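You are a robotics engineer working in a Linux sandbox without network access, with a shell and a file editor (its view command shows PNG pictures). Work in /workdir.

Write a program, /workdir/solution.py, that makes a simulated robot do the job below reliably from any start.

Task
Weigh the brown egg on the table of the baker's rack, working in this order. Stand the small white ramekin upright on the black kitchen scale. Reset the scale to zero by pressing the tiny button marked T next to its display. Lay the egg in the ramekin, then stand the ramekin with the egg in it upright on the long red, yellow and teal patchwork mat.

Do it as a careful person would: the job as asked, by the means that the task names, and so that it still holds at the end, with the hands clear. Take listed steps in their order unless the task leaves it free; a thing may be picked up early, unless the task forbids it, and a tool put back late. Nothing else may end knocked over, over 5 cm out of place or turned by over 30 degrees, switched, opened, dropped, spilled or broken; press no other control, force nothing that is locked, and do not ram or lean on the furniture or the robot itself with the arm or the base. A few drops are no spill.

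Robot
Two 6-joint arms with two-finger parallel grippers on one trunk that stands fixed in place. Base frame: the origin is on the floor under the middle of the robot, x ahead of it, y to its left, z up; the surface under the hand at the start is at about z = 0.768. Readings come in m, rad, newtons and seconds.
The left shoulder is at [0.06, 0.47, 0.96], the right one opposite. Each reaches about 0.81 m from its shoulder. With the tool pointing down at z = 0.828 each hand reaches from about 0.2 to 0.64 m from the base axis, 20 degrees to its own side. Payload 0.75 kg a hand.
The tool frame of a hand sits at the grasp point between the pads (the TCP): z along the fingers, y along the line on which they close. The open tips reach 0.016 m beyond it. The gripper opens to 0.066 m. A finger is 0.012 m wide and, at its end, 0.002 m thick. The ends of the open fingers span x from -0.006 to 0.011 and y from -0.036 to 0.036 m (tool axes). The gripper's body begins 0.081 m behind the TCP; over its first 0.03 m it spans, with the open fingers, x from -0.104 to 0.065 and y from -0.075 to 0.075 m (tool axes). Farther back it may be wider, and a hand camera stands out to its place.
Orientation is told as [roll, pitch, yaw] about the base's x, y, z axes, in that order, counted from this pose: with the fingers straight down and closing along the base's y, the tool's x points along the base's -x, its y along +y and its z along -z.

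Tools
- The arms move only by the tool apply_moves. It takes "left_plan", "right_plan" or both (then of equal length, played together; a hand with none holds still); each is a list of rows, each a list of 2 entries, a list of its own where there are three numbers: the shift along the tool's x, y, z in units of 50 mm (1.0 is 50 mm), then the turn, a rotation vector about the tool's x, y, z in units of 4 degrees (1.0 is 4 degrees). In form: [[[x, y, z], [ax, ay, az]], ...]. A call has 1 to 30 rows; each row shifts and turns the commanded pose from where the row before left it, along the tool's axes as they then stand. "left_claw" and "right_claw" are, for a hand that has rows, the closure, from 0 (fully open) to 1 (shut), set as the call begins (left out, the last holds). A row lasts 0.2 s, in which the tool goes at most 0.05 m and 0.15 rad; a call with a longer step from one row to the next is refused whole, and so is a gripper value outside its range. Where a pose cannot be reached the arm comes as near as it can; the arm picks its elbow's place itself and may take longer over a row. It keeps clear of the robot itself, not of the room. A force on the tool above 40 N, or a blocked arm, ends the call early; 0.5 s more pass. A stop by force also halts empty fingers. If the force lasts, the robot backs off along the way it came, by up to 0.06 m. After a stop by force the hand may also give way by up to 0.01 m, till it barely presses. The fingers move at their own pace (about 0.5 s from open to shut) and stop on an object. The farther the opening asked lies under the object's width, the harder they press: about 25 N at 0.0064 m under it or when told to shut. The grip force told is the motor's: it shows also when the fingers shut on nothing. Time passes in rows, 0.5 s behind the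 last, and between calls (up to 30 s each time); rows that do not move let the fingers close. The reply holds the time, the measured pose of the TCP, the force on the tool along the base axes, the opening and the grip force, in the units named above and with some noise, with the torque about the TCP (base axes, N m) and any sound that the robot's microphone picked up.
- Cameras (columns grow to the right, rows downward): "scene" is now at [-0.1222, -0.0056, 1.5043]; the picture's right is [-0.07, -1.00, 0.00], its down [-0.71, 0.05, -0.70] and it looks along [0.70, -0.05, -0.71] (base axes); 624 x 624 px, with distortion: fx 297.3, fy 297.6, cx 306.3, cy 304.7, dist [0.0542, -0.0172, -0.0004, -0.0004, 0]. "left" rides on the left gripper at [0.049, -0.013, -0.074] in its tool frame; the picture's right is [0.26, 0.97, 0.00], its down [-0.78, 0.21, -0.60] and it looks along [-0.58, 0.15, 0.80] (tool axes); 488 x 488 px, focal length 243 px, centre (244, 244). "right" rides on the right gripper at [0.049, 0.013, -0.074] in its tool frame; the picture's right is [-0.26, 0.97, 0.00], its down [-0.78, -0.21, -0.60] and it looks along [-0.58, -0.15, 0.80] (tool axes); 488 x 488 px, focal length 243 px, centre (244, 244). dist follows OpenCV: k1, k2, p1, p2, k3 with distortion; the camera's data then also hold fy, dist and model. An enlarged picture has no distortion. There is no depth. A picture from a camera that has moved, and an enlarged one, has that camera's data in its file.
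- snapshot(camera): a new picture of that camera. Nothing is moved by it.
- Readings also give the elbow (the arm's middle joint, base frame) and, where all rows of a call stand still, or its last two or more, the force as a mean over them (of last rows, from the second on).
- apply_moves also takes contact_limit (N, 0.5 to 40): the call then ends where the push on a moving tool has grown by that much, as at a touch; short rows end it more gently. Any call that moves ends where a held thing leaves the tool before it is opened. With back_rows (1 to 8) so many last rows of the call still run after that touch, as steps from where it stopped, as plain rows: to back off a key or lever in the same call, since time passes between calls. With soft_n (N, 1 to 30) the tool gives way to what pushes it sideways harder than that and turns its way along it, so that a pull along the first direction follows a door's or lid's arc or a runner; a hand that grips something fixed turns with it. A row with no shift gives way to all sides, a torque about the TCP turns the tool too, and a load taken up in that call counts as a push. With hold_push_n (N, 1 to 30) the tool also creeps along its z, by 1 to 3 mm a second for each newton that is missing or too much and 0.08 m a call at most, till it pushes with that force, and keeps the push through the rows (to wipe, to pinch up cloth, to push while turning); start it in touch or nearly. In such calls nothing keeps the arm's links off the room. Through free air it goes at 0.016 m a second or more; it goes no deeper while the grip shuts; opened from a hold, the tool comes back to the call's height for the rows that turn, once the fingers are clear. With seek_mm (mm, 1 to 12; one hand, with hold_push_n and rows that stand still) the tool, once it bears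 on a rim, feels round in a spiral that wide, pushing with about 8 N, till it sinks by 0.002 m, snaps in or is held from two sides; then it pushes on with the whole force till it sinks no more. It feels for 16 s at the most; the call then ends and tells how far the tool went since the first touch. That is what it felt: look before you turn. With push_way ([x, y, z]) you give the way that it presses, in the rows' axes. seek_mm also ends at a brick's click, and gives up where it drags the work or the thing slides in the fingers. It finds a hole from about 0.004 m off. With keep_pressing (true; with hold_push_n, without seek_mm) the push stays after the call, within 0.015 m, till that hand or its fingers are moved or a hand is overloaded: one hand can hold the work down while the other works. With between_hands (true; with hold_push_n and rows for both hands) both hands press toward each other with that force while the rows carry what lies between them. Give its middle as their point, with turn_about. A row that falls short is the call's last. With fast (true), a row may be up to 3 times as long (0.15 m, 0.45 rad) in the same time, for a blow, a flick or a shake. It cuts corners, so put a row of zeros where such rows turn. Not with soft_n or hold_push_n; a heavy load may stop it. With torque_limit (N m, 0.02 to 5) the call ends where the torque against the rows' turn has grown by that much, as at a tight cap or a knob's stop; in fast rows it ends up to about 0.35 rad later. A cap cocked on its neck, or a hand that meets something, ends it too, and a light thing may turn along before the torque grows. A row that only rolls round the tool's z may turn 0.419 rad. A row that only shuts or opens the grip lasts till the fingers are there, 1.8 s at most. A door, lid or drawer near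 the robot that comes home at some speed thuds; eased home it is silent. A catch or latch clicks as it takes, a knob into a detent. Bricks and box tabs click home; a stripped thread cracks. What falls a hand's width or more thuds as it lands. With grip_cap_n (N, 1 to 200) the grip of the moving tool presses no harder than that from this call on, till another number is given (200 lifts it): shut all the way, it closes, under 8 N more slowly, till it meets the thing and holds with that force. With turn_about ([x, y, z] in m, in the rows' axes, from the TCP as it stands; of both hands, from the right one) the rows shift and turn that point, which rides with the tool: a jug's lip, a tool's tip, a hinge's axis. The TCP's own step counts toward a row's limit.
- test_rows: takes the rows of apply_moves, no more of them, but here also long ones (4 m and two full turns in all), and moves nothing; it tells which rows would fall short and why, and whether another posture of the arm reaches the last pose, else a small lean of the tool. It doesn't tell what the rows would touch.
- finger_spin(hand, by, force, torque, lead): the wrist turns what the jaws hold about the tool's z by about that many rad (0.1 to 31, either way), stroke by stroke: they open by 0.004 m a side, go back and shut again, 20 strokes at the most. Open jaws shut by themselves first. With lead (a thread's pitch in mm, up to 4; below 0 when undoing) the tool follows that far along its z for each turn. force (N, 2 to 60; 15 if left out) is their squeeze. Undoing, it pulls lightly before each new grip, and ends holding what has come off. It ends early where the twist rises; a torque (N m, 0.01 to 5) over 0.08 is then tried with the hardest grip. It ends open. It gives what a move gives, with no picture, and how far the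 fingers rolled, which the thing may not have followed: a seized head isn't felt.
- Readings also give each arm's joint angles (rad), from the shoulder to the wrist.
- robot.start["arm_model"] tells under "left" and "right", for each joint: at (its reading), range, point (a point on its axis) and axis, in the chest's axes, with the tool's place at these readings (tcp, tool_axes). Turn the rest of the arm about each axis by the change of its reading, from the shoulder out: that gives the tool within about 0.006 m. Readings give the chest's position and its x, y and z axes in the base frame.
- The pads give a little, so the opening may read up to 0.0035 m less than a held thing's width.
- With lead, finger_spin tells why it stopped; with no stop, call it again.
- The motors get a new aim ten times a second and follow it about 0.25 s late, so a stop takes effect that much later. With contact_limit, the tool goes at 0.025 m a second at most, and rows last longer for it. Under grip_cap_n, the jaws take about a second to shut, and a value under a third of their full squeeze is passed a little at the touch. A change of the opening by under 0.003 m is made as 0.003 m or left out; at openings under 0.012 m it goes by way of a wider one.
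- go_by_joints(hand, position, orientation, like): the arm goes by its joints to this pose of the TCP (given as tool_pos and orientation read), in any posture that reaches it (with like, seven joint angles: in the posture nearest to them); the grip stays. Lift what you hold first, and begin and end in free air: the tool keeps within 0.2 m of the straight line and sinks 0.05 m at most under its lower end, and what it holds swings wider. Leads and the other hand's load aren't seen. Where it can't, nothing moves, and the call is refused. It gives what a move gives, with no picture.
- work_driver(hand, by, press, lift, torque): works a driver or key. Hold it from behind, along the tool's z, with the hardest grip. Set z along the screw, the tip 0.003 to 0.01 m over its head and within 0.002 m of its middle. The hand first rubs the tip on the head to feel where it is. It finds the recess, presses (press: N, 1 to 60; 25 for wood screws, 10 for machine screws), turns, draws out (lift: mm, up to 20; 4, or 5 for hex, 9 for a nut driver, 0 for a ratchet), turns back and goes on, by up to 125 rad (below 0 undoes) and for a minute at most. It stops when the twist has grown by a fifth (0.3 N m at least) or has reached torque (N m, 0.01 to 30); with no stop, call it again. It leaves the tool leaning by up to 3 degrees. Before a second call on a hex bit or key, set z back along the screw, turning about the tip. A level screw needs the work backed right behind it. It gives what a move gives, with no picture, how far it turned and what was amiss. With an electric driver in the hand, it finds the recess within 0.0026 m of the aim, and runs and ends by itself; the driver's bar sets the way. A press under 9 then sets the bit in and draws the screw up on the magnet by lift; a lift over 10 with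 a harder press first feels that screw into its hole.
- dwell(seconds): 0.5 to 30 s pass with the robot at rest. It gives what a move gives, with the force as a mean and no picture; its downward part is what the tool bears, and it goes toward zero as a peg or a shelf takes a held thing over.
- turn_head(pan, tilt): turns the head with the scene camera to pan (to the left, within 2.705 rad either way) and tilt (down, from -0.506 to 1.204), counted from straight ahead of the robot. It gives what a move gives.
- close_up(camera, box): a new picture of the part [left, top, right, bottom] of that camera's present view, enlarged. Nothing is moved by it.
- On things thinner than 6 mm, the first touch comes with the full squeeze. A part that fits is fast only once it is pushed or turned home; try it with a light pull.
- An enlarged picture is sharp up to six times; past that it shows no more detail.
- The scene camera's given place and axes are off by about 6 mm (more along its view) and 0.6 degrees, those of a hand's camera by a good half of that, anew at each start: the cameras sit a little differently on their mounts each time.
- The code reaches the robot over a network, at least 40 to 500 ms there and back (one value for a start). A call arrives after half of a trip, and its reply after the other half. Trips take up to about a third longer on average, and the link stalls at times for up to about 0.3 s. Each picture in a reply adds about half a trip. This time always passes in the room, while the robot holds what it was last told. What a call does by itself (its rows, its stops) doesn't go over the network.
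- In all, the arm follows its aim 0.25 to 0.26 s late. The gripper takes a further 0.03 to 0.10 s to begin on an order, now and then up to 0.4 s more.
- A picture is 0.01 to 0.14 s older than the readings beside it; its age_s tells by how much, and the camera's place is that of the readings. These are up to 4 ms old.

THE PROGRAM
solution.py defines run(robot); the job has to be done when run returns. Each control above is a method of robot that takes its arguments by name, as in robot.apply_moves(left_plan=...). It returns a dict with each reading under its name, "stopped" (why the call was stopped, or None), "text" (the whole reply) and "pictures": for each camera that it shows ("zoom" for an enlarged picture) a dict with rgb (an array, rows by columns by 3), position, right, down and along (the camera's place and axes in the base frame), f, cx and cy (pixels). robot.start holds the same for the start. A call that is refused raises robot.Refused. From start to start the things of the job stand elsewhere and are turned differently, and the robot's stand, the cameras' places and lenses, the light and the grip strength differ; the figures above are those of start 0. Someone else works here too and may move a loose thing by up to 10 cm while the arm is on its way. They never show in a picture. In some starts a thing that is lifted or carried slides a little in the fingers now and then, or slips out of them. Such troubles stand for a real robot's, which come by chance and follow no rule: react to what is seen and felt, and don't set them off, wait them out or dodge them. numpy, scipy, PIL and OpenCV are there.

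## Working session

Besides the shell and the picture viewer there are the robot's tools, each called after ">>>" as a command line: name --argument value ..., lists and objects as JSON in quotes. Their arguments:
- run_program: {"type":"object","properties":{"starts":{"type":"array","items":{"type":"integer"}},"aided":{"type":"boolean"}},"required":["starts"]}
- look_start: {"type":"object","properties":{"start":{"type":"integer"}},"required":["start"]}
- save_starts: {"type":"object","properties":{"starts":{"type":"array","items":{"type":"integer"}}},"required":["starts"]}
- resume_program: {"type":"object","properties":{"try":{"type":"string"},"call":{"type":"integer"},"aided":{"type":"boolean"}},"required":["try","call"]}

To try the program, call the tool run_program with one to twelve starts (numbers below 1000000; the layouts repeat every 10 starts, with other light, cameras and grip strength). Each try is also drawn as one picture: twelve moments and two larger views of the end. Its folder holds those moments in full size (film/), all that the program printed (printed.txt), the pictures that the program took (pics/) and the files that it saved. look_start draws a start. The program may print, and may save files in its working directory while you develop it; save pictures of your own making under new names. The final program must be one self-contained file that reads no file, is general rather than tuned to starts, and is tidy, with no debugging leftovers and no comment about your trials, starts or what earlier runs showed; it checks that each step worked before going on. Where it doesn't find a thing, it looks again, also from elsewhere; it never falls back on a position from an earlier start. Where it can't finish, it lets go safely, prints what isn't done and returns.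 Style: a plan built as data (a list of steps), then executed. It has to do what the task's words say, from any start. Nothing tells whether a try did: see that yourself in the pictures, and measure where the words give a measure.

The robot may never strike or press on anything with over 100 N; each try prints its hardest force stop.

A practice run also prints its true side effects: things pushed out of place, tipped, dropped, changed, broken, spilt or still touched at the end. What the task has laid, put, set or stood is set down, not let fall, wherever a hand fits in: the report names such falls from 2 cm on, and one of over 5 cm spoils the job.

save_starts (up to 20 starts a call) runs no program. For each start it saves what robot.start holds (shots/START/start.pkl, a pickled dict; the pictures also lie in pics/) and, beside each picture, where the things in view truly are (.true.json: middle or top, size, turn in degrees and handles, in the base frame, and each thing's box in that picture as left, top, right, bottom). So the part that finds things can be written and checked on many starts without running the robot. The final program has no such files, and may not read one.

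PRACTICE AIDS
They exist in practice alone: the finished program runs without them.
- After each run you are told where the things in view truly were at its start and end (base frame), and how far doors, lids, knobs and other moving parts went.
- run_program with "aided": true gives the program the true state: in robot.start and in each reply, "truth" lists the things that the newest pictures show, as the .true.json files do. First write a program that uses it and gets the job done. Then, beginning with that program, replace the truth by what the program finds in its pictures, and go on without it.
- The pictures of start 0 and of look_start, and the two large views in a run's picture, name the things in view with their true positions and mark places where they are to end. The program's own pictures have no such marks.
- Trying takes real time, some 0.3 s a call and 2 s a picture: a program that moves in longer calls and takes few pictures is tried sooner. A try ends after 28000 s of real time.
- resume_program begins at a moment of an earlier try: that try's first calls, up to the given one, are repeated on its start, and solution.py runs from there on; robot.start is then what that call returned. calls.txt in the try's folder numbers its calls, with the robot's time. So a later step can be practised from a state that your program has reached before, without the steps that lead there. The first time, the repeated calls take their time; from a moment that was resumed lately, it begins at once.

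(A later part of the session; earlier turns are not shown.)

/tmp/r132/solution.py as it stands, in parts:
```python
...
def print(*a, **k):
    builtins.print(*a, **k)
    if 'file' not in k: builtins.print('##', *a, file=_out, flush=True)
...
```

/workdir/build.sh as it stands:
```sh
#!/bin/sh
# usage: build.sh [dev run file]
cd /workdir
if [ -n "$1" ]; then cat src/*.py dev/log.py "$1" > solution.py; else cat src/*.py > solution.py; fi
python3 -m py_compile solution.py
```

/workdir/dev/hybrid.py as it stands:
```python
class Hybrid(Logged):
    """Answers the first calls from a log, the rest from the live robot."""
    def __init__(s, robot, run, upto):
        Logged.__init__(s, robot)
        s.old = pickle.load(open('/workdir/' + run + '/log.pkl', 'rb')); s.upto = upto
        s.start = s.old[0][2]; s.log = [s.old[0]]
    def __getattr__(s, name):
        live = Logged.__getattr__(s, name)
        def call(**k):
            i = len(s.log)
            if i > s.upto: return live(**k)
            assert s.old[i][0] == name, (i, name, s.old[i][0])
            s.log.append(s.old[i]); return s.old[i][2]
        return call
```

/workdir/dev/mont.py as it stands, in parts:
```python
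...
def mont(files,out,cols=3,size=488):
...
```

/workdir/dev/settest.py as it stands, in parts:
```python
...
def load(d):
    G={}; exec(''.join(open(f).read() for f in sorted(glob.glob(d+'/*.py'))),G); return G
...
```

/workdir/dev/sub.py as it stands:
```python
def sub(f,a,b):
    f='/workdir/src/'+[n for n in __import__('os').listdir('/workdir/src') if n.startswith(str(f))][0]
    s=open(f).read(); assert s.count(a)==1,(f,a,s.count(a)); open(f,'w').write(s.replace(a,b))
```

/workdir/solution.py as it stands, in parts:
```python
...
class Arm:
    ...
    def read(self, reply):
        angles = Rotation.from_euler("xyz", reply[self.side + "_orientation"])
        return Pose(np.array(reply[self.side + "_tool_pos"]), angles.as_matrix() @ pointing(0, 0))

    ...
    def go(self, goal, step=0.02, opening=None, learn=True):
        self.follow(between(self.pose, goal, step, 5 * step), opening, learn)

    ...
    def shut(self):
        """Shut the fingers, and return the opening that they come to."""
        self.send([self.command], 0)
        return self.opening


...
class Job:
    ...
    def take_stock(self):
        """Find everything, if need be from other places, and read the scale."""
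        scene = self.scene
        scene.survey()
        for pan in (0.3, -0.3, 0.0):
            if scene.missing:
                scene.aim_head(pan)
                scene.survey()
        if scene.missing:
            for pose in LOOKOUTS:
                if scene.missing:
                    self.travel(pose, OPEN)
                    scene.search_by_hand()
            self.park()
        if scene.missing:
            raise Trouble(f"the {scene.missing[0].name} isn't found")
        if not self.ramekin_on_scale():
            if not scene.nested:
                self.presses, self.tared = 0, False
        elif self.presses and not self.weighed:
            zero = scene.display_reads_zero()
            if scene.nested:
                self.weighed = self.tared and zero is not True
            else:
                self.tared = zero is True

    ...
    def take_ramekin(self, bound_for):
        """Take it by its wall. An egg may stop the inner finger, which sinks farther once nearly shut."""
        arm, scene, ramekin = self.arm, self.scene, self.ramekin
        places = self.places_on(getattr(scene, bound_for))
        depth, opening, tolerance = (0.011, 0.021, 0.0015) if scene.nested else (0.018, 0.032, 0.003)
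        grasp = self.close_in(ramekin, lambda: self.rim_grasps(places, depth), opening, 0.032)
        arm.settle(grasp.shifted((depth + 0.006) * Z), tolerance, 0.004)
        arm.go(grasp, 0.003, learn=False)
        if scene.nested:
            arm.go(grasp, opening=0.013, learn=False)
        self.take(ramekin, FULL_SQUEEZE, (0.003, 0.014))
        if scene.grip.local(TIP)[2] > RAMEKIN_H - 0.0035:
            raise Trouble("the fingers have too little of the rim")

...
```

View /workdir/m0.png

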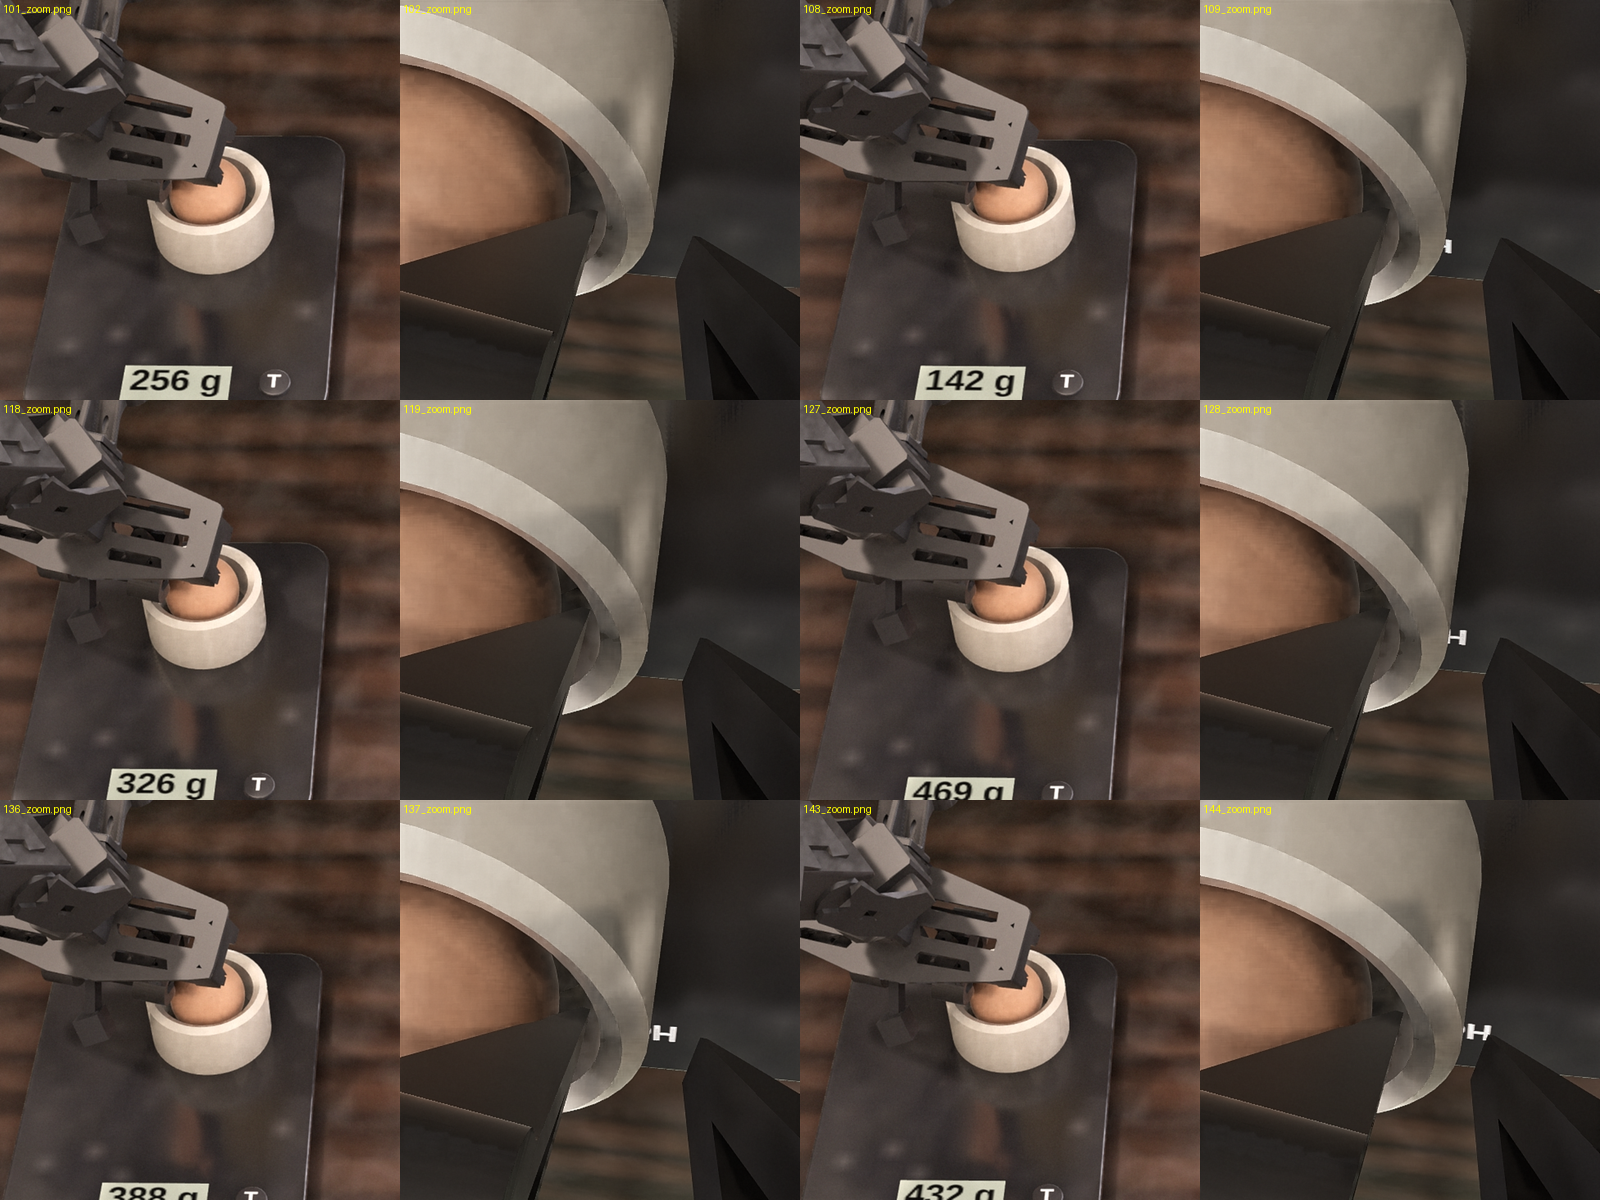

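```bash
cd /workdir && python3 - <<'E'
exec(open('dev/sub.py').read())
sub(5,'''        if scene.nested:
            arm.go(grasp, opening=0.013, learn=False)
''','')
sub(5,'''        """Take it by its wall. An egg may stop the inner finger, which sinks farther once nearly shut."""
''','')
E
./build.sh && cp solution.py dev/clean_045.py && diff dev/clean_041.py solution.py; awk 'length>115' solution.py | wc -l; grep -nE "open\(|pickle|truth|debug|TODO|start [0-9]|trial|run [0-9]" solution.py; python3 - <<'E'
import ast,re,collections
s=open('/workdir/solution.py').read(); t=ast.parse(s)
words=collections.Counter(re.findall(r'\w+',s))
names=set()
for n in ast.walk(t):
    if isinstance(n,(ast.FunctionDef,ast.ClassDef)): names.add(n.name)
    elif isinstance(n,ast.Name) and isinstance(n.ctx,ast.Store): names.add(n.id)
    elif isinstance(n,ast.Attribute) and isinstance(n.ctx,ast.Store): names.add(n.attr)
    elif isinstance(n,ast.alias): names.add(n.asname or n.name)
print('used once:',[n for n in names if words[n]<2])
E
```

```text
12c12
< from scipy.ndimage import map_coordinates
---
> from scipy.ndimage import map_coordinates, uniform_filter1d
164c164,165
<         balanced = np.minimum(picture["rgb"] * gains, 255 * gains.min())
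---
>         self.white = 255 * gains.min()
>         balanced = np.minimum(picture["rgb"] * gains, self.white)
195a197,200
>     def burnt_out(self, rgb):
>         """Whether a colour is too bright for the camera, so that it may be any."""
>         return rgb.min(-1) > 0.9 * self.white
> 
288c293,294
<     hull = holes = colour = middle = None
---
>     hull = holes = colour = None
>     middle = np.zeros(3)
301a308,310
>     def lit(self, view, rgb):
>         return type(self).colour(rgb) | view.burnt_out(rgb)
> 
332c341,343
<         pixels, found = find_edges(view, view.pixels(pose(points)), normals, reach, self.lit_or_shaded)
---
>         glaring = view.burnt_out(view.colours(view.pixels(pose(self.middle[None]))))
>         pixels, found = find_edges(view, view.pixels(pose(points)), normals, reach,
>                                    lambda rgb: self.lit_or_shaded(rgb) | (glaring & view.burnt_out(rgb)))
364c375
<         fits = shown * type(self).colour(inside) * contrast(inside, view.colours(outer))
---
>         fits = shown * self.lit(view, inside) * contrast(inside, view.colours(outer))
397c408
<         colour = cv2.dilate(type(self).colour(view.rgb).astype(np.uint8), np.ones((15, 15)))
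---
>         colour = cv2.dilate(self.lit(view, view.rgb).astype(np.uint8), np.ones((15, 15)))
421,422c432,433
<         return (self.lit_or_shaded(rgb).sum() > share * len(rgb)
<                 and type(self).colour(rgb).sum() > share / 2 * len(rgb))
---
>         lit = self.lit(view, rgb)
>         return (lit | self.lit_or_shaded(rgb)).sum() > share * len(rgb) and lit.sum() > share / 2 * len(rgb)
481d491
<     middle = np.zeros(3)
513c523
<         """Whether most of the outline parts clearly different colours, unlike the grain of brown wood."""
---
>         """Whether long stretches of the outline part different colours, unlike wood grain or speckled cloth."""
516,517c526,528
<         steps = contrast(view.colours(pixels - across), view.colours(pixels + across))
<         return np.median(steps[self.unhidden(view, pose(points), others)]) > 0.7
---
>         inner, outer = (uniform_filter1d(view.colours(side), 9, axis=0, mode="wrap")
>                         for side in (pixels - across, pixels + across))
>         return np.median(contrast(inner, outer)[self.unhidden(view, pose(points), others)]) > 0.7
525d535
<     middle = np.zeros(3)
0
used once: ['__call__', '__matmul__']
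```

>>> run_program --starts '[150,151,152,153,154,155,156,157,158,159]'

```text
start 150: the program ran to its end; ended at 185 s after 99 calls; force stops 0; side effects: none; picture: runs/045_start150/film.png
truly, at the start (base frame, m): ramekin middle [0.506, 0.101, 0.787], turned -1.0 degrees; kitchen scale pan top [0.538, 0.26, 0.788], turned -90.0 degrees; kitchen scale tare button middle [0.434, 0.205, 0.789], slid to -0.0 (shut 0.0, open 0.002); hen egg middle [0.595, 0.117, 0.791], turned -16.0 degrees; quilted table mat middle [0.481, -0.183, 0.773], its own corners [[0.552, -0.424, 0.773], [0.551, 0.052, 0.773], [0.413, 0.058, 0.773], [0.414, -0.419, 0.773]], 100% lying open; bread box door middle [0.614, -0.165, 0.882], turned to -0.0 degrees (shut 0.0, open 92.0); kitchen scale middle [0.52, 0.26, 0.779], turned -90.0 degrees; blue canning jar middle [0.665, -0.2, 1.181], turned 90.0 degrees
truly, at the end (base frame, m): ramekin middle [0.48, -0.007, 0.793], turned -42.0 degrees; kitchen scale pan top [0.538, 0.26, 0.788], turned -90.0 degrees; hen egg middle [0.483, -0.008, 0.807], turned -90.0 degrees; quilted table mat middle [0.481, -0.183, 0.773], its own corners [[0.552, -0.424, 0.773], [0.551, 0.052, 0.773], [0.413, 0.058, 0.773], [0.414, -0.419, 0.773]], 100% lying open; kitchen scale middle [0.52, 0.26, 0.779], turned -90.0 degrees
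truly, parts that move: kitchen scale tare button slides from 0 (shut) to 2 (open) mm: -0 at the start, -0 to 2 on the way, -0 at the end; bread box door turns from 0 (shut) to 92 (open) degrees: -0 at the start, -0 to -0 on the way, -0 at the end
Next: stand the ramekin on the scale
Next: reset the scale to zero
Next: lay the egg in the ramekin
Next: stand the ramekin with the egg on the mat
All steps are done.

start 151: the program ran to its end; ended at 194 s after 105 calls; force stops 0; side effects: none; picture: runs/045_start151/film.png
truly, at the start (base frame, m): ramekin middle [0.36, 0.022, 0.787], turned 90.0 degrees; kitchen scale pan top [0.488, 0.16, 0.788], turned -90.0 degrees; kitchen scale tare button middle [0.384, 0.105, 0.789], slid to -0.0 (shut 0.0, open 0.002); hen egg middle [0.486, -0.009, 0.791], turned -14.0 degrees; quilted table mat middle [0.431, -0.283, 0.773], its own corners [[0.502, -0.524, 0.773], [0.501, -0.048, 0.773], [0.363, -0.042, 0.773], [0.364, -0.519, 0.773]], 100% lying open; kitchen scale middle [0.47, 0.16, 0.779], turned -90.0 degrees; bread box door middle [0.564, -0.265, 0.882], turned to -0.0 degrees (shut 0.0, open 92.0); blue canning jar middle [0.615, -0.3, 1.181], turned 90.0 degrees; bread box middle [0.689, -0.265, 0.884], turned -90.0 degrees
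truly, at the end (base frame, m): ramekin middle [0.433, -0.11, 0.793], turned 133.0 degrees; kitchen scale pan top [0.488, 0.16, 0.788], turned -90.0 degrees; kitchen scale tare button middle [0.384, 0.105, 0.789], slid to -0.0 (shut 0.0, open 0.002); hen egg middle [0.434, -0.111, 0.806], turned 1.0 degrees; quilted table mat middle [0.431, -0.283, 0.773], its own corners [[0.502, -0.524, 0.773], [0.501, -0.048, 0.773], [0.363, -0.042, 0.773], [0.364, -0.519, 0.773]], 100% lying open; kitchen scale middle [0.47, 0.16, 0.779], turned -90.0 degrees; microwave stop button middle [0.501, 0.611, 1.068], slid to -0.0 (shut 0.0, open 0.002); bread box door middle [0.564, -0.265, 0.882], turned to -0.0 degrees (shut 0.0, open 92.0); microwave start button middle [0.539, 0.583, 1.068], slid to -0.0 (shut 0.0, open 0.002); microwave timer dial middle [0.513, 0.586, 1.15], turned to 0.0 degrees (shut 0.0, open 270.0); blue canning jar middle [0.615, -0.3, 1.181], turned 90.0 degrees; microwave door middle [0.334, 0.747, 1.152], turned to 0.0 degrees (shut 0.0, open 100.0)
truly, parts that move: kitchen scale tare button slides from 0 (shut) to 2 (open) mm: -0 at the start, -0 to 2 on the way, -0 at the end; bread box door turns from 0 (shut) to 92 (open) degrees: -0 at the start, -0 to -0 on the way, -0 at the end; microwave start button slides from 0 (shut) to 2 (open) mm: -0 at the start, -0 to -0 on the way, -0 at the end; microwave stop button slides from 0 (shut) to 2 (open) mm: -0 at the start, -0 to -0 on the way, -0 at the end; microwave timer dial turns from 0 (shut) to 270 (open) degrees: 0 at the start, 0 to 0 on the way, 0 at the end; microwave door turns from 0 (shut) to 100 (open) degrees: 0 at the start, 0 to 0 on the way, 0 at the end; air fryer timer dial turns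 from 0 (shut) to 240 (open) degrees: 0 at the start, 0 to 0 on the way, 0 at the end
Next: stand the ramekin on the scale
Next: reset the scale to zero
Next: lay the egg in the ramekin
Next: stand the ramekin with the egg on the mat
All steps are done.

start 152: the program ran to its end; ended at 326 s after 153 calls; force stops 0; side effects: none; picture: runs/045_start152/film.png
truly, at the start (base frame, m): ramekin middle [0.357, 0.011, 0.787], turned -163.0 degrees; kitchen scale pan top [0.488, 0.16, 0.788], turned -90.0 degrees; kitchen scale tare button middle [0.384, 0.105, 0.789], slid to -0.0 (shut 0.0, open 0.002); hen egg middle [0.494, 0.013, 0.791], turned -23.0 degrees; quilted table mat middle [0.431, -0.283, 0.773], its own corners [[0.502, -0.524, 0.773], [0.501, -0.048, 0.773], [0.363, -0.042, 0.773], [0.364, -0.519, 0.773]], 100% lying open; kitchen scale middle [0.47, 0.16, 0.779], turned -90.0 degrees; bread box door middle [0.564, -0.265, 0.882], turned to -0.0 degrees (shut 0.0, open 92.0); blue canning jar middle [0.615, -0.3, 1.181], turned 90.0 degrees; mug middle [0.752, 0.185, 1.172], turned -165.0 degrees
truly, at the end (base frame, m): ramekin middle [0.428, -0.11, 0.793], turned -108.0 degrees; kitchen scale pan top [0.488, 0.16, 0.788], turned -90.0 degrees; kitchen scale tare button middle [0.384, 0.105, 0.789], slid to -0.0 (shut 0.0, open 0.002); hen egg middle [0.429, -0.109, 0.806], turned -11.0 degrees; quilted table mat middle [0.431, -0.283, 0.773], its own corners [[0.502, -0.524, 0.773], [0.501, -0.048, 0.773], [0.363, -0.042, 0.773], [0.364, -0.519, 0.773]], 100% lying open; kitchen scale middle [0.47, 0.16, 0.779], turned -90.0 degrees; bread box door middle [0.564, -0.265, 0.882], turned to -0.0 degrees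 (shut 0.0, open 92.0); microwave stop button middle [0.501, 0.611, 1.068], slid to -0.0 (shut 0.0, open 0.002); microwave start button middle [0.539, 0.583, 1.068], slid to -0.0 (shut 0.0, open 0.002); microwave timer dial middle [0.513, 0.586, 1.15], turned to 0.0 degrees (shut 0.0, open 270.0); blue canning jar middle [0.615, -0.3, 1.181], turned 90.0 degrees
truly, parts that move: kitchen scale tare button slides from 0 (shut) to 2 (open) mm: -0 at the start, -0 to 2 on the way, -0 at the end; bread box door turns from 0 (shut) to 92 (open) degrees: -0 at the start, -0 to -0 on the way, -0 at the end; microwave stop button slides from 0 (shut) to 2 (open) mm: -0 at the start, -0 to -0 on the way, -0 at the end; microwave start button slides from 0 (shut) to 2 (open) mm: -0 at the start, -0 to -0 on the way, -0 at the end; microwave timer dial turns from 0 (shut) to 270 (open) degrees: 0 at the start, 0 to 0 on the way, 0 at the end
Next: stand the ramekin on the scale
Next: reset the scale to zero
Next: lay the egg in the ramekin
Next: stand the ramekin with the egg on the mat
Trouble: the left arm stopped: stopped in row 7 (left hand): the held thing left the tool; the commanded pose is now the measured one
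Next: stand the ramekin with the egg on the mat
Trouble: the fingers have too little of the rim
Next: stand the ramekin with the egg on the mat
All steps are done.

start 153: the program ran to its end; ended at 169 s after 98 calls; force stops 0; side effects: none; picture: runs/045_start153/film.png
truly, at the start (base frame, m): ramekin middle [0.408, 0.065, 0.787], turned 20.0 degrees; kitchen scale pan top [0.488, 0.21, 0.788], turned -90.0 degrees; kitchen scale tare button middle [0.384, 0.155, 0.789], slid to -0.0 (shut 0.0, open 0.002); hen egg middle [0.568, 0.052, 0.791], turned -59.0 degrees; quilted table mat middle [0.431, -0.232, 0.773], its own corners [[0.503, -0.474, 0.773], [0.501, 0.003, 0.773], [0.363, 0.008, 0.773], [0.364, -0.469, 0.773]], 100% lying open; bread box door middle [0.564, -0.215, 0.882], turned to -0.0 degrees (shut 0.0, open 92.0); blue canning jar middle [0.615, -0.25, 1.181], turned 90.0 degrees; kitchen scale middle [0.47, 0.21, 0.779], turned -90.0 degrees; bread box middle [0.689, -0.215, 0.884], turned -90.0 degrees; mug middle [0.752, -0.095, 1.172], turned 165.0 degrees
truly, at the end (base frame, m): ramekin middle [0.426, -0.067, 0.793], turned 10.0 degrees; kitchen scale pan top [0.488, 0.21, 0.788], turned -90.0 degrees; hen egg middle [0.426, -0.068, 0.807], turned -29.0 degrees; quilted table mat middle [0.431, -0.232, 0.773], its own corners [[0.503, -0.474, 0.773], [0.501, 0.003, 0.773], [0.363, 0.008, 0.773], [0.364, -0.469, 0.773]], 100% lying open; kitchen scale middle [0.47, 0.21, 0.779], turned -90.0 degrees; bread box door middle [0.564, -0.215, 0.882], turned to -0.0 degrees (shut 0.0, open 92.0); blue canning jar middle [0.615, -0.25, 1.181], turned 90.0 degrees; microwave stop button middle [0.501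, 0.661, 1.068], slid to -0.0 (shut 0.0, open 0.002); microwave start button middle [0.539, 0.633, 1.068], slid to -0.0 (shut 0.0, open 0.002); microwave timer dial middle [0.512, 0.636, 1.15], turned to 0.0 degrees (shut 0.0, open 270.0)
truly, parts that move: kitchen scale tare button slides from 0 (shut) to 2 (open) mm: -0 at the start, -0 to 2 on the way, -0 at the end; bread box door turns from 0 (shut) to 92 (open) degrees: -0 at the start, -0 to -0 on the way, -0 at the end; microwave timer dial turns from 0 (shut) to 270 (open) degrees: 0 at the start, 0 to 0 on the way, 0 at the end; microwave stop button slides from 0 (shut) to 2 (open) mm: -0 at the start, -0 to -0 on the way, -0 at the end; microwave start button slides from 0 (shut) to 2 (open) mm: -0 at the start, -0 to -0 on the way, -0 at the end
Next: stand the ramekin on the scale
Next: reset the scale to zero
Next: lay the egg in the ramekin
Next: stand the ramekin with the egg on the mat
All steps are done.

start 154: the program ran to its end; ended at 184 s after 99 calls; force stops 0; side effects: none; picture: runs/045_start154/film.png
truly, at the start (base frame, m): ramekin middle [0.471, 0.06, 0.787], turned 23.0 degrees; kitchen scale pan top [0.538, 0.21, 0.788], turned -90.0 degrees; kitchen scale tare button middle [0.434, 0.155, 0.789], slid to -0.0 (shut 0.0, open 0.002); hen egg middle [0.601, 0.046, 0.791], turned -169.0 degrees; quilted table mat middle [0.481, -0.233, 0.773], its own corners [[0.552, -0.474, 0.773], [0.551, 0.002, 0.773], [0.413, 0.008, 0.773], [0.414, -0.469, 0.773]], 100% lying open; bread box door middle [0.614, -0.215, 0.882], turned to -0.0 degrees (shut 0.0, open 92.0); kitchen scale middle [0.52, 0.21, 0.779], turned -90.0 degrees; blue canning jar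 middle [0.665, -0.25, 1.181], turned 90.0 degrees
truly, at the end (base frame, m): ramekin middle [0.476, -0.063, 0.793], turned -42.0 degrees; kitchen scale pan top [0.538, 0.21, 0.788], turned -90.0 degrees; kitchen scale tare button middle [0.434, 0.155, 0.789], slid to -0.0 (shut 0.0, open 0.002); hen egg middle [0.476, -0.062, 0.808], turned 93.0 degrees; quilted table mat middle [0.481, -0.233, 0.773], its own corners [[0.552, -0.474, 0.773], [0.551, 0.002, 0.773], [0.413, 0.008, 0.773], [0.414, -0.469, 0.773]], 100% lying open; kitchen scale middle [0.52, 0.21, 0.779], turned -90.0 degrees; bread box door middle [0.614, -0.215, 0.882], turned to -0.0 degrees (shut 0.0, open 92.0)
truly, parts that move: kitchen scale tare button slides from 0 (shut) to 2 (open) mm: -0 at the start, -0 to 2 on the way, -0 at the end; bread box door turns from 0 (shut) to 92 (open) degrees: -0 at the start, -0 to -0 on the way, -0 at the end
Next: stand the ramekin on the scale
Next: reset the scale to zero
Next: lay the egg in the ramekin
Next: stand the ramekin with the egg on the mat
All steps are done.

start 155: the program ran to its end; ended at 295 s after 167 calls; force stops 0; side effects: none; picture: runs/045_start155/film.png
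truly, at the start (base frame, m): ramekin middle [0.358, 0.011, 0.787], turned -65.0 degrees; kitchen scale pan top [0.438, 0.16, 0.788], turned -90.0 degrees; kitchen scale tare button middle [0.334, 0.105, 0.789], slid to -0.0 (shut 0.0, open 0.002); hen egg middle [0.6, 0.011, 0.791], turned -33.0 degrees; quilted table mat middle [0.381, -0.283, 0.773], its own corners [[0.452, -0.524, 0.773], [0.451, -0.048, 0.773], [0.313, -0.042, 0.773], [0.314, -0.519, 0.773]], 100% lying open; kitchen scale middle [0.42, 0.16, 0.779], turned -90.0 degrees; bread box door middle [0.514, -0.265, 0.882], turned to -0.0 degrees (shut 0.0, open 92.0); blue canning jar middle [0.565, -0.3, 1.181], turned 90.0 degrees; bread box middle [0.639, -0.265, 0.884], turned -90.0 degrees; mug middle [0.702, -0.145, 1.172], turned 165.0 degrees; mug middle [0.702, 0.185, 1.172], turned -165.0 degrees; mug middle [0.701, 0.02, 1.172], turned 180.0 degrees
truly, at the end (base frame, m): ramekin middle [0.381, -0.112, 0.793], turned -77.0 degrees; kitchen scale pan top [0.438, 0.16, 0.788], turned -90.0 degrees; kitchen scale tare button middle [0.334, 0.105, 0.789], slid to -0.0 (shut 0.0, open 0.002); hen egg middle [0.383, -0.112, 0.807], turned -14.0 degrees; quilted table mat middle [0.381, -0.283, 0.773], its own corners [[0.452, -0.524, 0.773], [0.451, -0.048, 0.773], [0.313, -0.042, 0.773], [0.314, -0.519, 0.773]], 100% lying open; kitchen scale middle [0.42, 0.16, 0.779], turned -90.0 degrees; bread box door middle [0.514, -0.265, 0.882], turned to -0.0 degrees (shut 0.0, open 92.0); microwave stop button middle [0.451, 0.611, 1.068], slid to -0.0 (shut 0.0, open 0.002); microwave start button middle [0.489, 0.583, 1.068], slid to -0.0 (shut 0.0, open 0.002); blue canning jar middle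 [0.565, -0.3, 1.181], turned 90.0 degrees; microwave timer dial middle [0.463, 0.586, 1.15], turned to 0.0 degrees (shut 0.0, open 270.0)
truly, parts that move: kitchen scale tare button slides from 0 (shut) to 2 (open) mm: -0 at the start, -0 to 2 on the way, -0 at the end; bread box door turns from 0 (shut) to 92 (open) degrees: -0 at the start, -0 to -0 on the way, -0 at the end; microwave stop button slides from 0 (shut) to 2 (open) mm: -0 at the start, -0 to -0 on the way, -0 at the end; microwave start button slides from 0 (shut) to 2 (open) mm: -0 at the start, -0 to -0 on the way, -0 at the end; microwave timer dial turns from 0 (shut) to 270 (open) degrees: 0 at the start, 0 to 0 on the way, 0 at the end; air fryer timer dial turns from 0 (shut) to 240 (open) degrees: 0 at the start, 0 to 0 on the way, 0 at the end
Next: stand the ramekin on the scale
Next: reset the scale to zero
Next: lay the egg in the ramekin
Trouble: the ramekin has left the scale
Next: stand the ramekin on the scale
Next: reset the scale to zero
Next: lay the egg in the ramekin
Next: stand the ramekin with the egg on the mat
All steps are done.

start 156: the program ran to its end; ended at 199 s after 108 calls; force stops 0; side effects: none; picture: runs/045_start156/film.png
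truly, at the start (base frame, m): ramekin middle [0.38, 0.01, 0.787], turned 90.0 degrees; kitchen scale pan top [0.488, 0.16, 0.788], turned -90.0 degrees; kitchen scale tare button middle [0.384, 0.105, 0.789], slid to -0.0 (shut 0.0, open 0.002); hen egg middle [0.653, 0.009, 0.791], turned -153.0 degrees; quilted table mat middle [0.431, -0.283, 0.773], its own corners [[0.502, -0.524, 0.773], [0.501, -0.048, 0.773], [0.363, -0.042, 0.773], [0.364, -0.519, 0.773]], 100% lying open; kitchen scale middle [0.47, 0.16, 0.779], turned -90.0 degrees; bread box door middle [0.564, -0.265, 0.882], turned to -0.0 degrees (shut 0.0, open 92.0); blue canning jar middle [0.615, -0.3, 1.181], turned 90.0 degrees
truly, at the end (base frame, m): ramekin middle [0.429, -0.112, 0.793], turned 56.0 degrees; kitchen scale pan top [0.488, 0.16, 0.788], turned -90.0 degrees; kitchen scale tare button middle [0.384, 0.105, 0.789], slid to -0.0 (shut 0.0, open 0.002); hen egg middle [0.431, -0.11, 0.808], turned 93.0 degrees; quilted table mat middle [0.431, -0.283, 0.773], its own corners [[0.502, -0.524, 0.773], [0.501, -0.048, 0.773], [0.363, -0.042, 0.773], [0.364, -0.519, 0.773]], 100% lying open; kitchen scale middle [0.47, 0.16, 0.779], turned -90.0 degrees; bread box door middle [0.564, -0.265, 0.882], turned to -0.0 degrees (shut 0.0, open 92.0); microwave stop button middle [0.501, 0.611, 1.068], slid to -0.0 (shut 0.0, open 0.002); microwave start button middle [0.539, 0.583, 1.068], slid to -0.0 (shut 0.0, open 0.002); microwave timer dial middle [0.513, 0.586, 1.15], turned to 0.0 degrees (shut 0.0, open 270.0); blue canning jar middle [0.615, -0.3, 1.181], turned 90.0 degrees
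truly, parts that move: kitchen scale tare button slides from 0 (shut) to 2 (open) mm: -0 at the start, -0 to 2 on the way, -0 at the end; bread box door turns from 0 (shut) to 92 (open) degrees: -0 at the start, -0 to -0 on the way, -0 at the end; microwave start button slides from 0 (shut) to 2 (open) mm: -0 at the start, -0 to -0 on the way, -0 at the end; microwave stop button slides from 0 (shut) to 2 (open) mm: -0 at the start, -0 to -0 on the way, -0 at the end; microwave timer dial turns from 0 (shut) to 270 (open) degrees: 0 at the start, 0 to 0 on the way, 0 at the end
Next: stand the ramekin on the scale
Next: reset the scale to zero
Next: lay the egg in the ramekin
Next: stand the ramekin with the egg on the mat
All steps are done.

start 157: the program ran to its end; ended at 180 s after 100 calls; force stops 0; side effects: none; picture: runs/045_start157/film.png
truly, at the start (base frame, m): ramekin middle [0.363, 0.118, 0.787], turned -2.0 degrees; kitchen scale pan top [0.488, 0.26, 0.788], turned -90.0 degrees; kitchen scale tare button middle [0.384, 0.205, 0.789], slid to -0.0 (shut 0.0, open 0.002); hen egg middle [0.463, 0.119, 0.791], turned -36.0 degrees; quilted table mat middle [0.431, -0.182, 0.773], its own corners [[0.503, -0.424, 0.773], [0.501, 0.053, 0.773], [0.363, 0.058, 0.773], [0.364, -0.419, 0.773]], 100% lying open; bread box door middle [0.564, -0.165, 0.882], turned to -0.0 degrees (shut 0.0, open 92.0); kitchen scale middle [0.47, 0.26, 0.779], turned -90.0 degrees; blue canning jar middle [0.615, -0.2, 1.181], turned 90.0 degrees; bread box middle [0.689, -0.165, 0.884], turned -90.0 degrees; microwave timer dial middle [0.512, 0.686, 1.15], turned to 0.0 degrees (shut 0.0, open 270.0); mug middle [0.752, 0.285, 1.172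], turned -165.0 degrees; mug middle [0.752, -0.045, 1.172], turned 165.0 degrees
truly, at the end (base frame, m): ramekin middle [0.428, -0.017, 0.793], turned 46.0 degrees; kitchen scale pan top [0.488, 0.26, 0.788], turned -90.0 degrees; hen egg middle [0.433, -0.016, 0.81], turned -28.0 degrees; quilted table mat middle [0.431, -0.182, 0.773], its own corners [[0.503, -0.424, 0.773], [0.501, 0.053, 0.773], [0.363, 0.058, 0.773], [0.364, -0.419, 0.773]], 100% lying open; kitchen scale middle [0.47, 0.26, 0.779], turned -90.0 degrees; bread box door middle [0.564, -0.165, 0.882], turned to -0.0 degrees (shut 0.0, open 92.0)
truly, parts that move: kitchen scale tare button slides from 0 (shut) to 2 (open) mm: -0 at the start, -0 to 2 on the way, -0 at the end; bread box door turns from 0 (shut) to 92 (open) degrees: -0 at the start, -0 to -0 on the way, -0 at the end; microwave timer dial turns from 0 (shut) to 270 (open) degrees: 0 at the start, 0 to 0 on the way, 0 at the end
Next: stand the ramekin on the scale
Next: reset the scale to zero
Next: lay the egg in the ramekin
Next: stand the ramekin with the egg on the mat
All steps are done.

start 158: the program ran to its end; ended at 220 s after 95 calls; force stops 0; side effects: none; picture: runs/045_start158/film.png
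truly, at the start (base frame, m): ramekin middle [0.461, 0.071, 0.787], turned 180.0 degrees; kitchen scale pan top [0.538, 0.21, 0.788], turned -90.0 degrees; kitchen scale tare button middle [0.434, 0.155, 0.789], slid to -0.0 (shut 0.0, open 0.002); hen egg middle [0.622, 0.076, 0.791], turned 8.0 degrees; quilted table mat middle [0.481, -0.233, 0.773], its own corners [[0.552, -0.474, 0.773], [0.551, 0.002, 0.773], [0.413, 0.008, 0.773], [0.414, -0.469, 0.773]], 100% lying open; bread box door middle [0.614, -0.215, 0.882], turned to -0.0 degrees (shut 0.0, open 92.0); kitchen scale middle [0.52, 0.21, 0.779], turned -90.0 degrees; blue canning jar middle [0.665, -0.25, 1.181], turned 90.0 degrees
truly, at the end (base frame, m): ramekin middle [0.472, -0.068, 0.793], turned -148.0 degrees; kitchen scale pan top [0.538, 0.21, 0.788], turned -90.0 degrees; kitchen scale tare button middle [0.434, 0.155, 0.789], slid to -0.0 (shut 0.0, open 0.002); hen egg middle [0.473, -0.071, 0.807], turned 12.0 degrees; quilted table mat middle [0.481, -0.233, 0.773], its own corners [[0.552, -0.474, 0.773], [0.551, 0.002, 0.773], [0.413, 0.008, 0.773], [0.414, -0.469, 0.773]], 100% lying open; kitchen scale middle [0.52, 0.21, 0.779], turned -90.0 degrees; bread box door middle [0.614, -0.215, 0.882], turned to -0.0 degrees (shut 0.0, open 92.0)
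truly, parts that move: kitchen scale tare button slides from 0 (shut) to 2 (open) mm: -0 at the start, -0 to 2 on the way, -0 at the end; bread box door turns from 0 (shut) to 92 (open) degrees: -0 at the start, -0 to -0 on the way, -0 at the end; microwave stop button slides from 0 (shut) to 2 (open) mm: -0 at the start, -0 to -0 on the way, -0 at the end; microwave start button slides from 0 (shut) to 2 (open) mm: -0 at the start, -0 to -0 on the way, -0 at the end
Next: stand the ramekin on the scale
Next: reset the scale to zero
Next: lay the egg in the ramekin
Next: stand the ramekin with the egg on the mat
All steps are done.

start 159: the program ran to its end; ended at 265 s after 140 calls; force stops 0; side effects: none; picture: runs/045_start159/film.png
truly, at the start (base frame, m): ramekin middle [0.413, 0.073, 0.787], turned 7.0 degrees; kitchen scale pan top [0.538, 0.21, 0.788], turned -90.0 degrees; kitchen scale tare button middle [0.434, 0.155, 0.789], slid to -0.0 (shut 0.0, open 0.002); hen egg middle [0.69, 0.09, 0.791], turned -98.0 degrees; quilted table mat middle [0.481, -0.233, 0.773], its own corners [[0.552, -0.474, 0.773], [0.551, 0.002, 0.773], [0.413, 0.008, 0.773], [0.414, -0.469, 0.773]], 100% lying open; bread box door middle [0.614, -0.215, 0.882], turned to -0.0 degrees (shut 0.0, open 92.0); kitchen scale middle [0.52, 0.21, 0.779], turned -90.0 degrees; blue canning jar middle [0.665, -0.25, 1.181], turned 90.0 degrees
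truly, at the end (base frame, m): ramekin middle [0.476, -0.065, 0.793], turned 5.0 degrees; kitchen scale pan top [0.538, 0.21, 0.788], turned -90.0 degrees; kitchen scale tare button middle [0.434, 0.155, 0.789], slid to -0.0 (shut 0.0, open 0.002); hen egg middle [0.477, -0.066, 0.807], turned -84.0 degrees; quilted table mat middle [0.481, -0.233, 0.773], its own corners [[0.552, -0.474, 0.773], [0.551, 0.002, 0.773], [0.413, 0.008, 0.773], [0.414, -0.469, 0.773]], 100% lying open; kitchen scale middle [0.52, 0.21, 0.779], turned -90.0 degrees; bread box door middle [0.614, -0.215, 0.882], turned to -0.0 degrees (shut 0.0, open 92.0)
truly, parts that move: kitchen scale tare button slides from 0 (shut) to 2 (open) mm: -0 at the start, -0 to 2 on the way, -0 at the end; bread box door turns from 0 (shut) to 92 (open) degrees: -0 at the start, -0 to -0 on the way, -0 at the end; microwave stop button slides from 0 (shut) to 2 (open) mm: -0 at the start, -0 to -0 on the way, -0 at the end
Next: stand the ramekin on the scale
Next: reset the scale to zero
Next: lay the egg in the ramekin
Next: stand the ramekin with the egg on the mat
Trouble: the left arm stopped: stopped in row 9 (left hand): the held thing left the tool; the commanded pose is now the measured one
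Next: stand the ramekin with the egg on the mat
All steps are done.
```

```bash
cd /workdir && cmp solution.py dev/clean_045.py && cmp solution.py runs/045_start150/solution.py && echo same && cat > dev/verify.py <<'E'
# for each run: the head's 6x close-ups (display after tare, display with the egg, last view of the ramekin)
import sys,glob,json,numpy as np
sys.path.insert(0,'/workdir/dev'); from mont import mont
from PIL import Image, ImageDraw
ims=[]
for d in sorted(glob.glob(f'/workdir/runs/{sys.argv[1]}*')):
    z=[(f,json.load(open(f))) for f in sorted(glob.glob(d+'/pics/*zoom.json'))]
    z=[(f,j) for f,j in z if j['position'][2]>1.4]; top=max(j['f'] for f,j in z)
    six=[f[:-4]+'png' for f,j in z if j['f']>0.9*top]
    names=[f for f,j in z]
    # a display picture is the last 6x picture of a survey that has two of them
    disp=[f[:-4]+'png' for i,(f,j) in enumerate(z) if j['f']>0.9*top and (i+1==len(z) or z[i+1][1]['f']<0.4*top)]
    first55=next(f[:-4]+'png' for i,(f,j) in enumerate(z) if i and j['f']>0.9*top and z[i-1][1]['f']>0.9*top and z[i-2][1]['f']>0.4*top and i>=3 and z[i-3][1]['f']<0.4*top)
    tare=disp[disp.index(first55)-1]
    for f in (tare,first55,six[-1]):
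        im=Image.open(f).convert('RGB').resize((260,260)); ImageDraw.Draw(im).text((3,3),d[-3:]+' '+f[-12:-9],fill=(255,255,0)); ims.append(np.array(im))
mont(ims,'/workdir/m0.png',6,260)
E
python3 dev/verify.py 045
```

```text
same
```

View /workdir/m0.png

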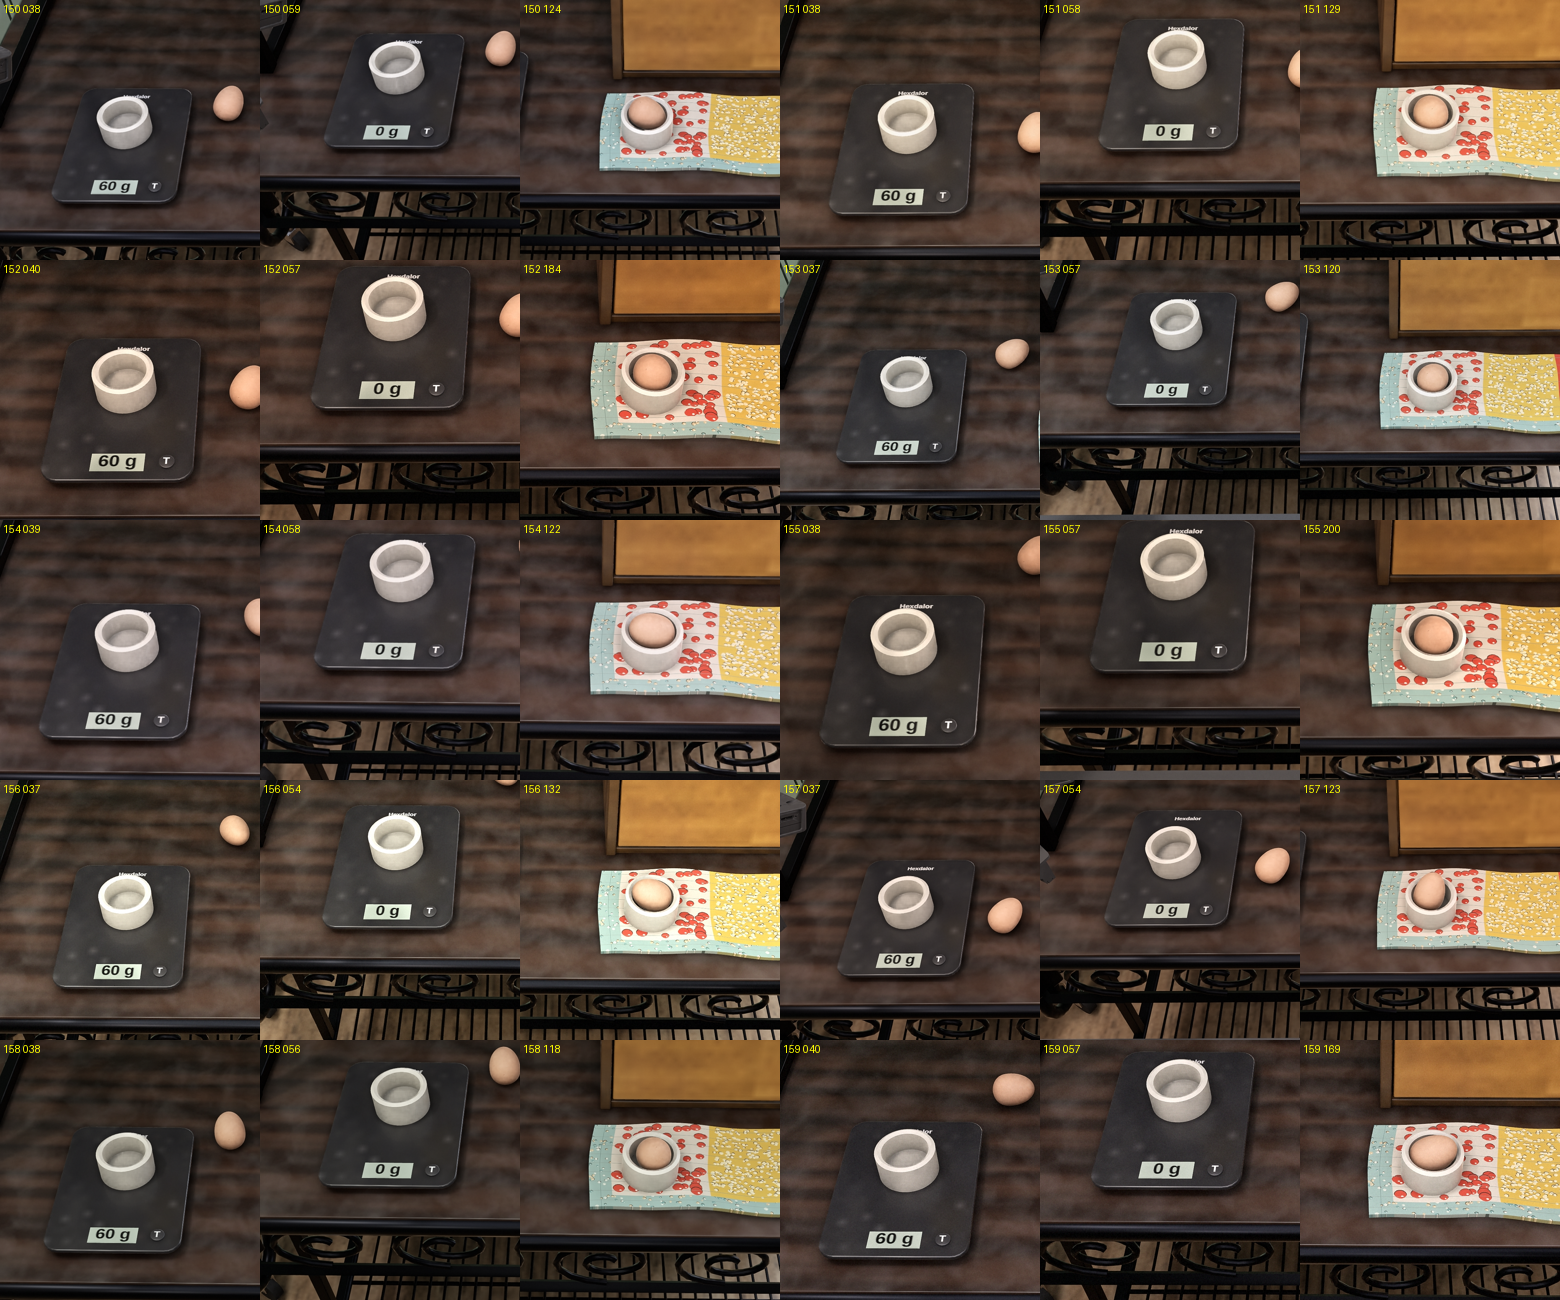

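```bash
cd /workdir && python3 - <<'E'
import sys,glob,json,numpy as np
sys.path.insert(0,'dev'); from mont import mont
from PIL import Image, ImageDraw
ims=[]
for d in sorted(glob.glob('runs/045*')):
    z=[(f,json.load(open(f))) for f in sorted(glob.glob(d+'/pics/*zoom.json'))]
    z=[(f,j) for f,j in z if j['position'][2]>1.4]; top=max(j['f'] for f,j in z)
    six=[f[:-4]+'png' for f,j in z if j['f']>0.9*top]
    for f in six[4:-1]:
        im=Image.open(f).convert('RGB').resize((250,250)); ImageDraw.Draw(im).text((3,3),d[-3:]+' '+f[-12:-9],fill=(255,255,0)); ims.append(np.array(im))
print(len(ims)); mont(ims,'m0.png',6,250)
E
ls runs/045_start155/pics/*left.png | xargs -n1 basename | tr '\n' ' '
```

```text
27
000_left.png 015_left.png 017_left.png 024_left.png 027_left.png 041_left.png 043_left.png 061_left.png 065_left.png 067_left.png 072_left.png 075_left.png 076_left.png 078_left.png 081_left.png 098_left.png 101_left.png 107_left.png 110_left.png 122_left.png 124_left.png 141_left.png 143_left.png 145_left.png 150_left.png 152_left.png 157_left.png 159_left.png 171_left.png 173_left.png 183_left.png 187_left.png 191_left.png 193_left.png 
```

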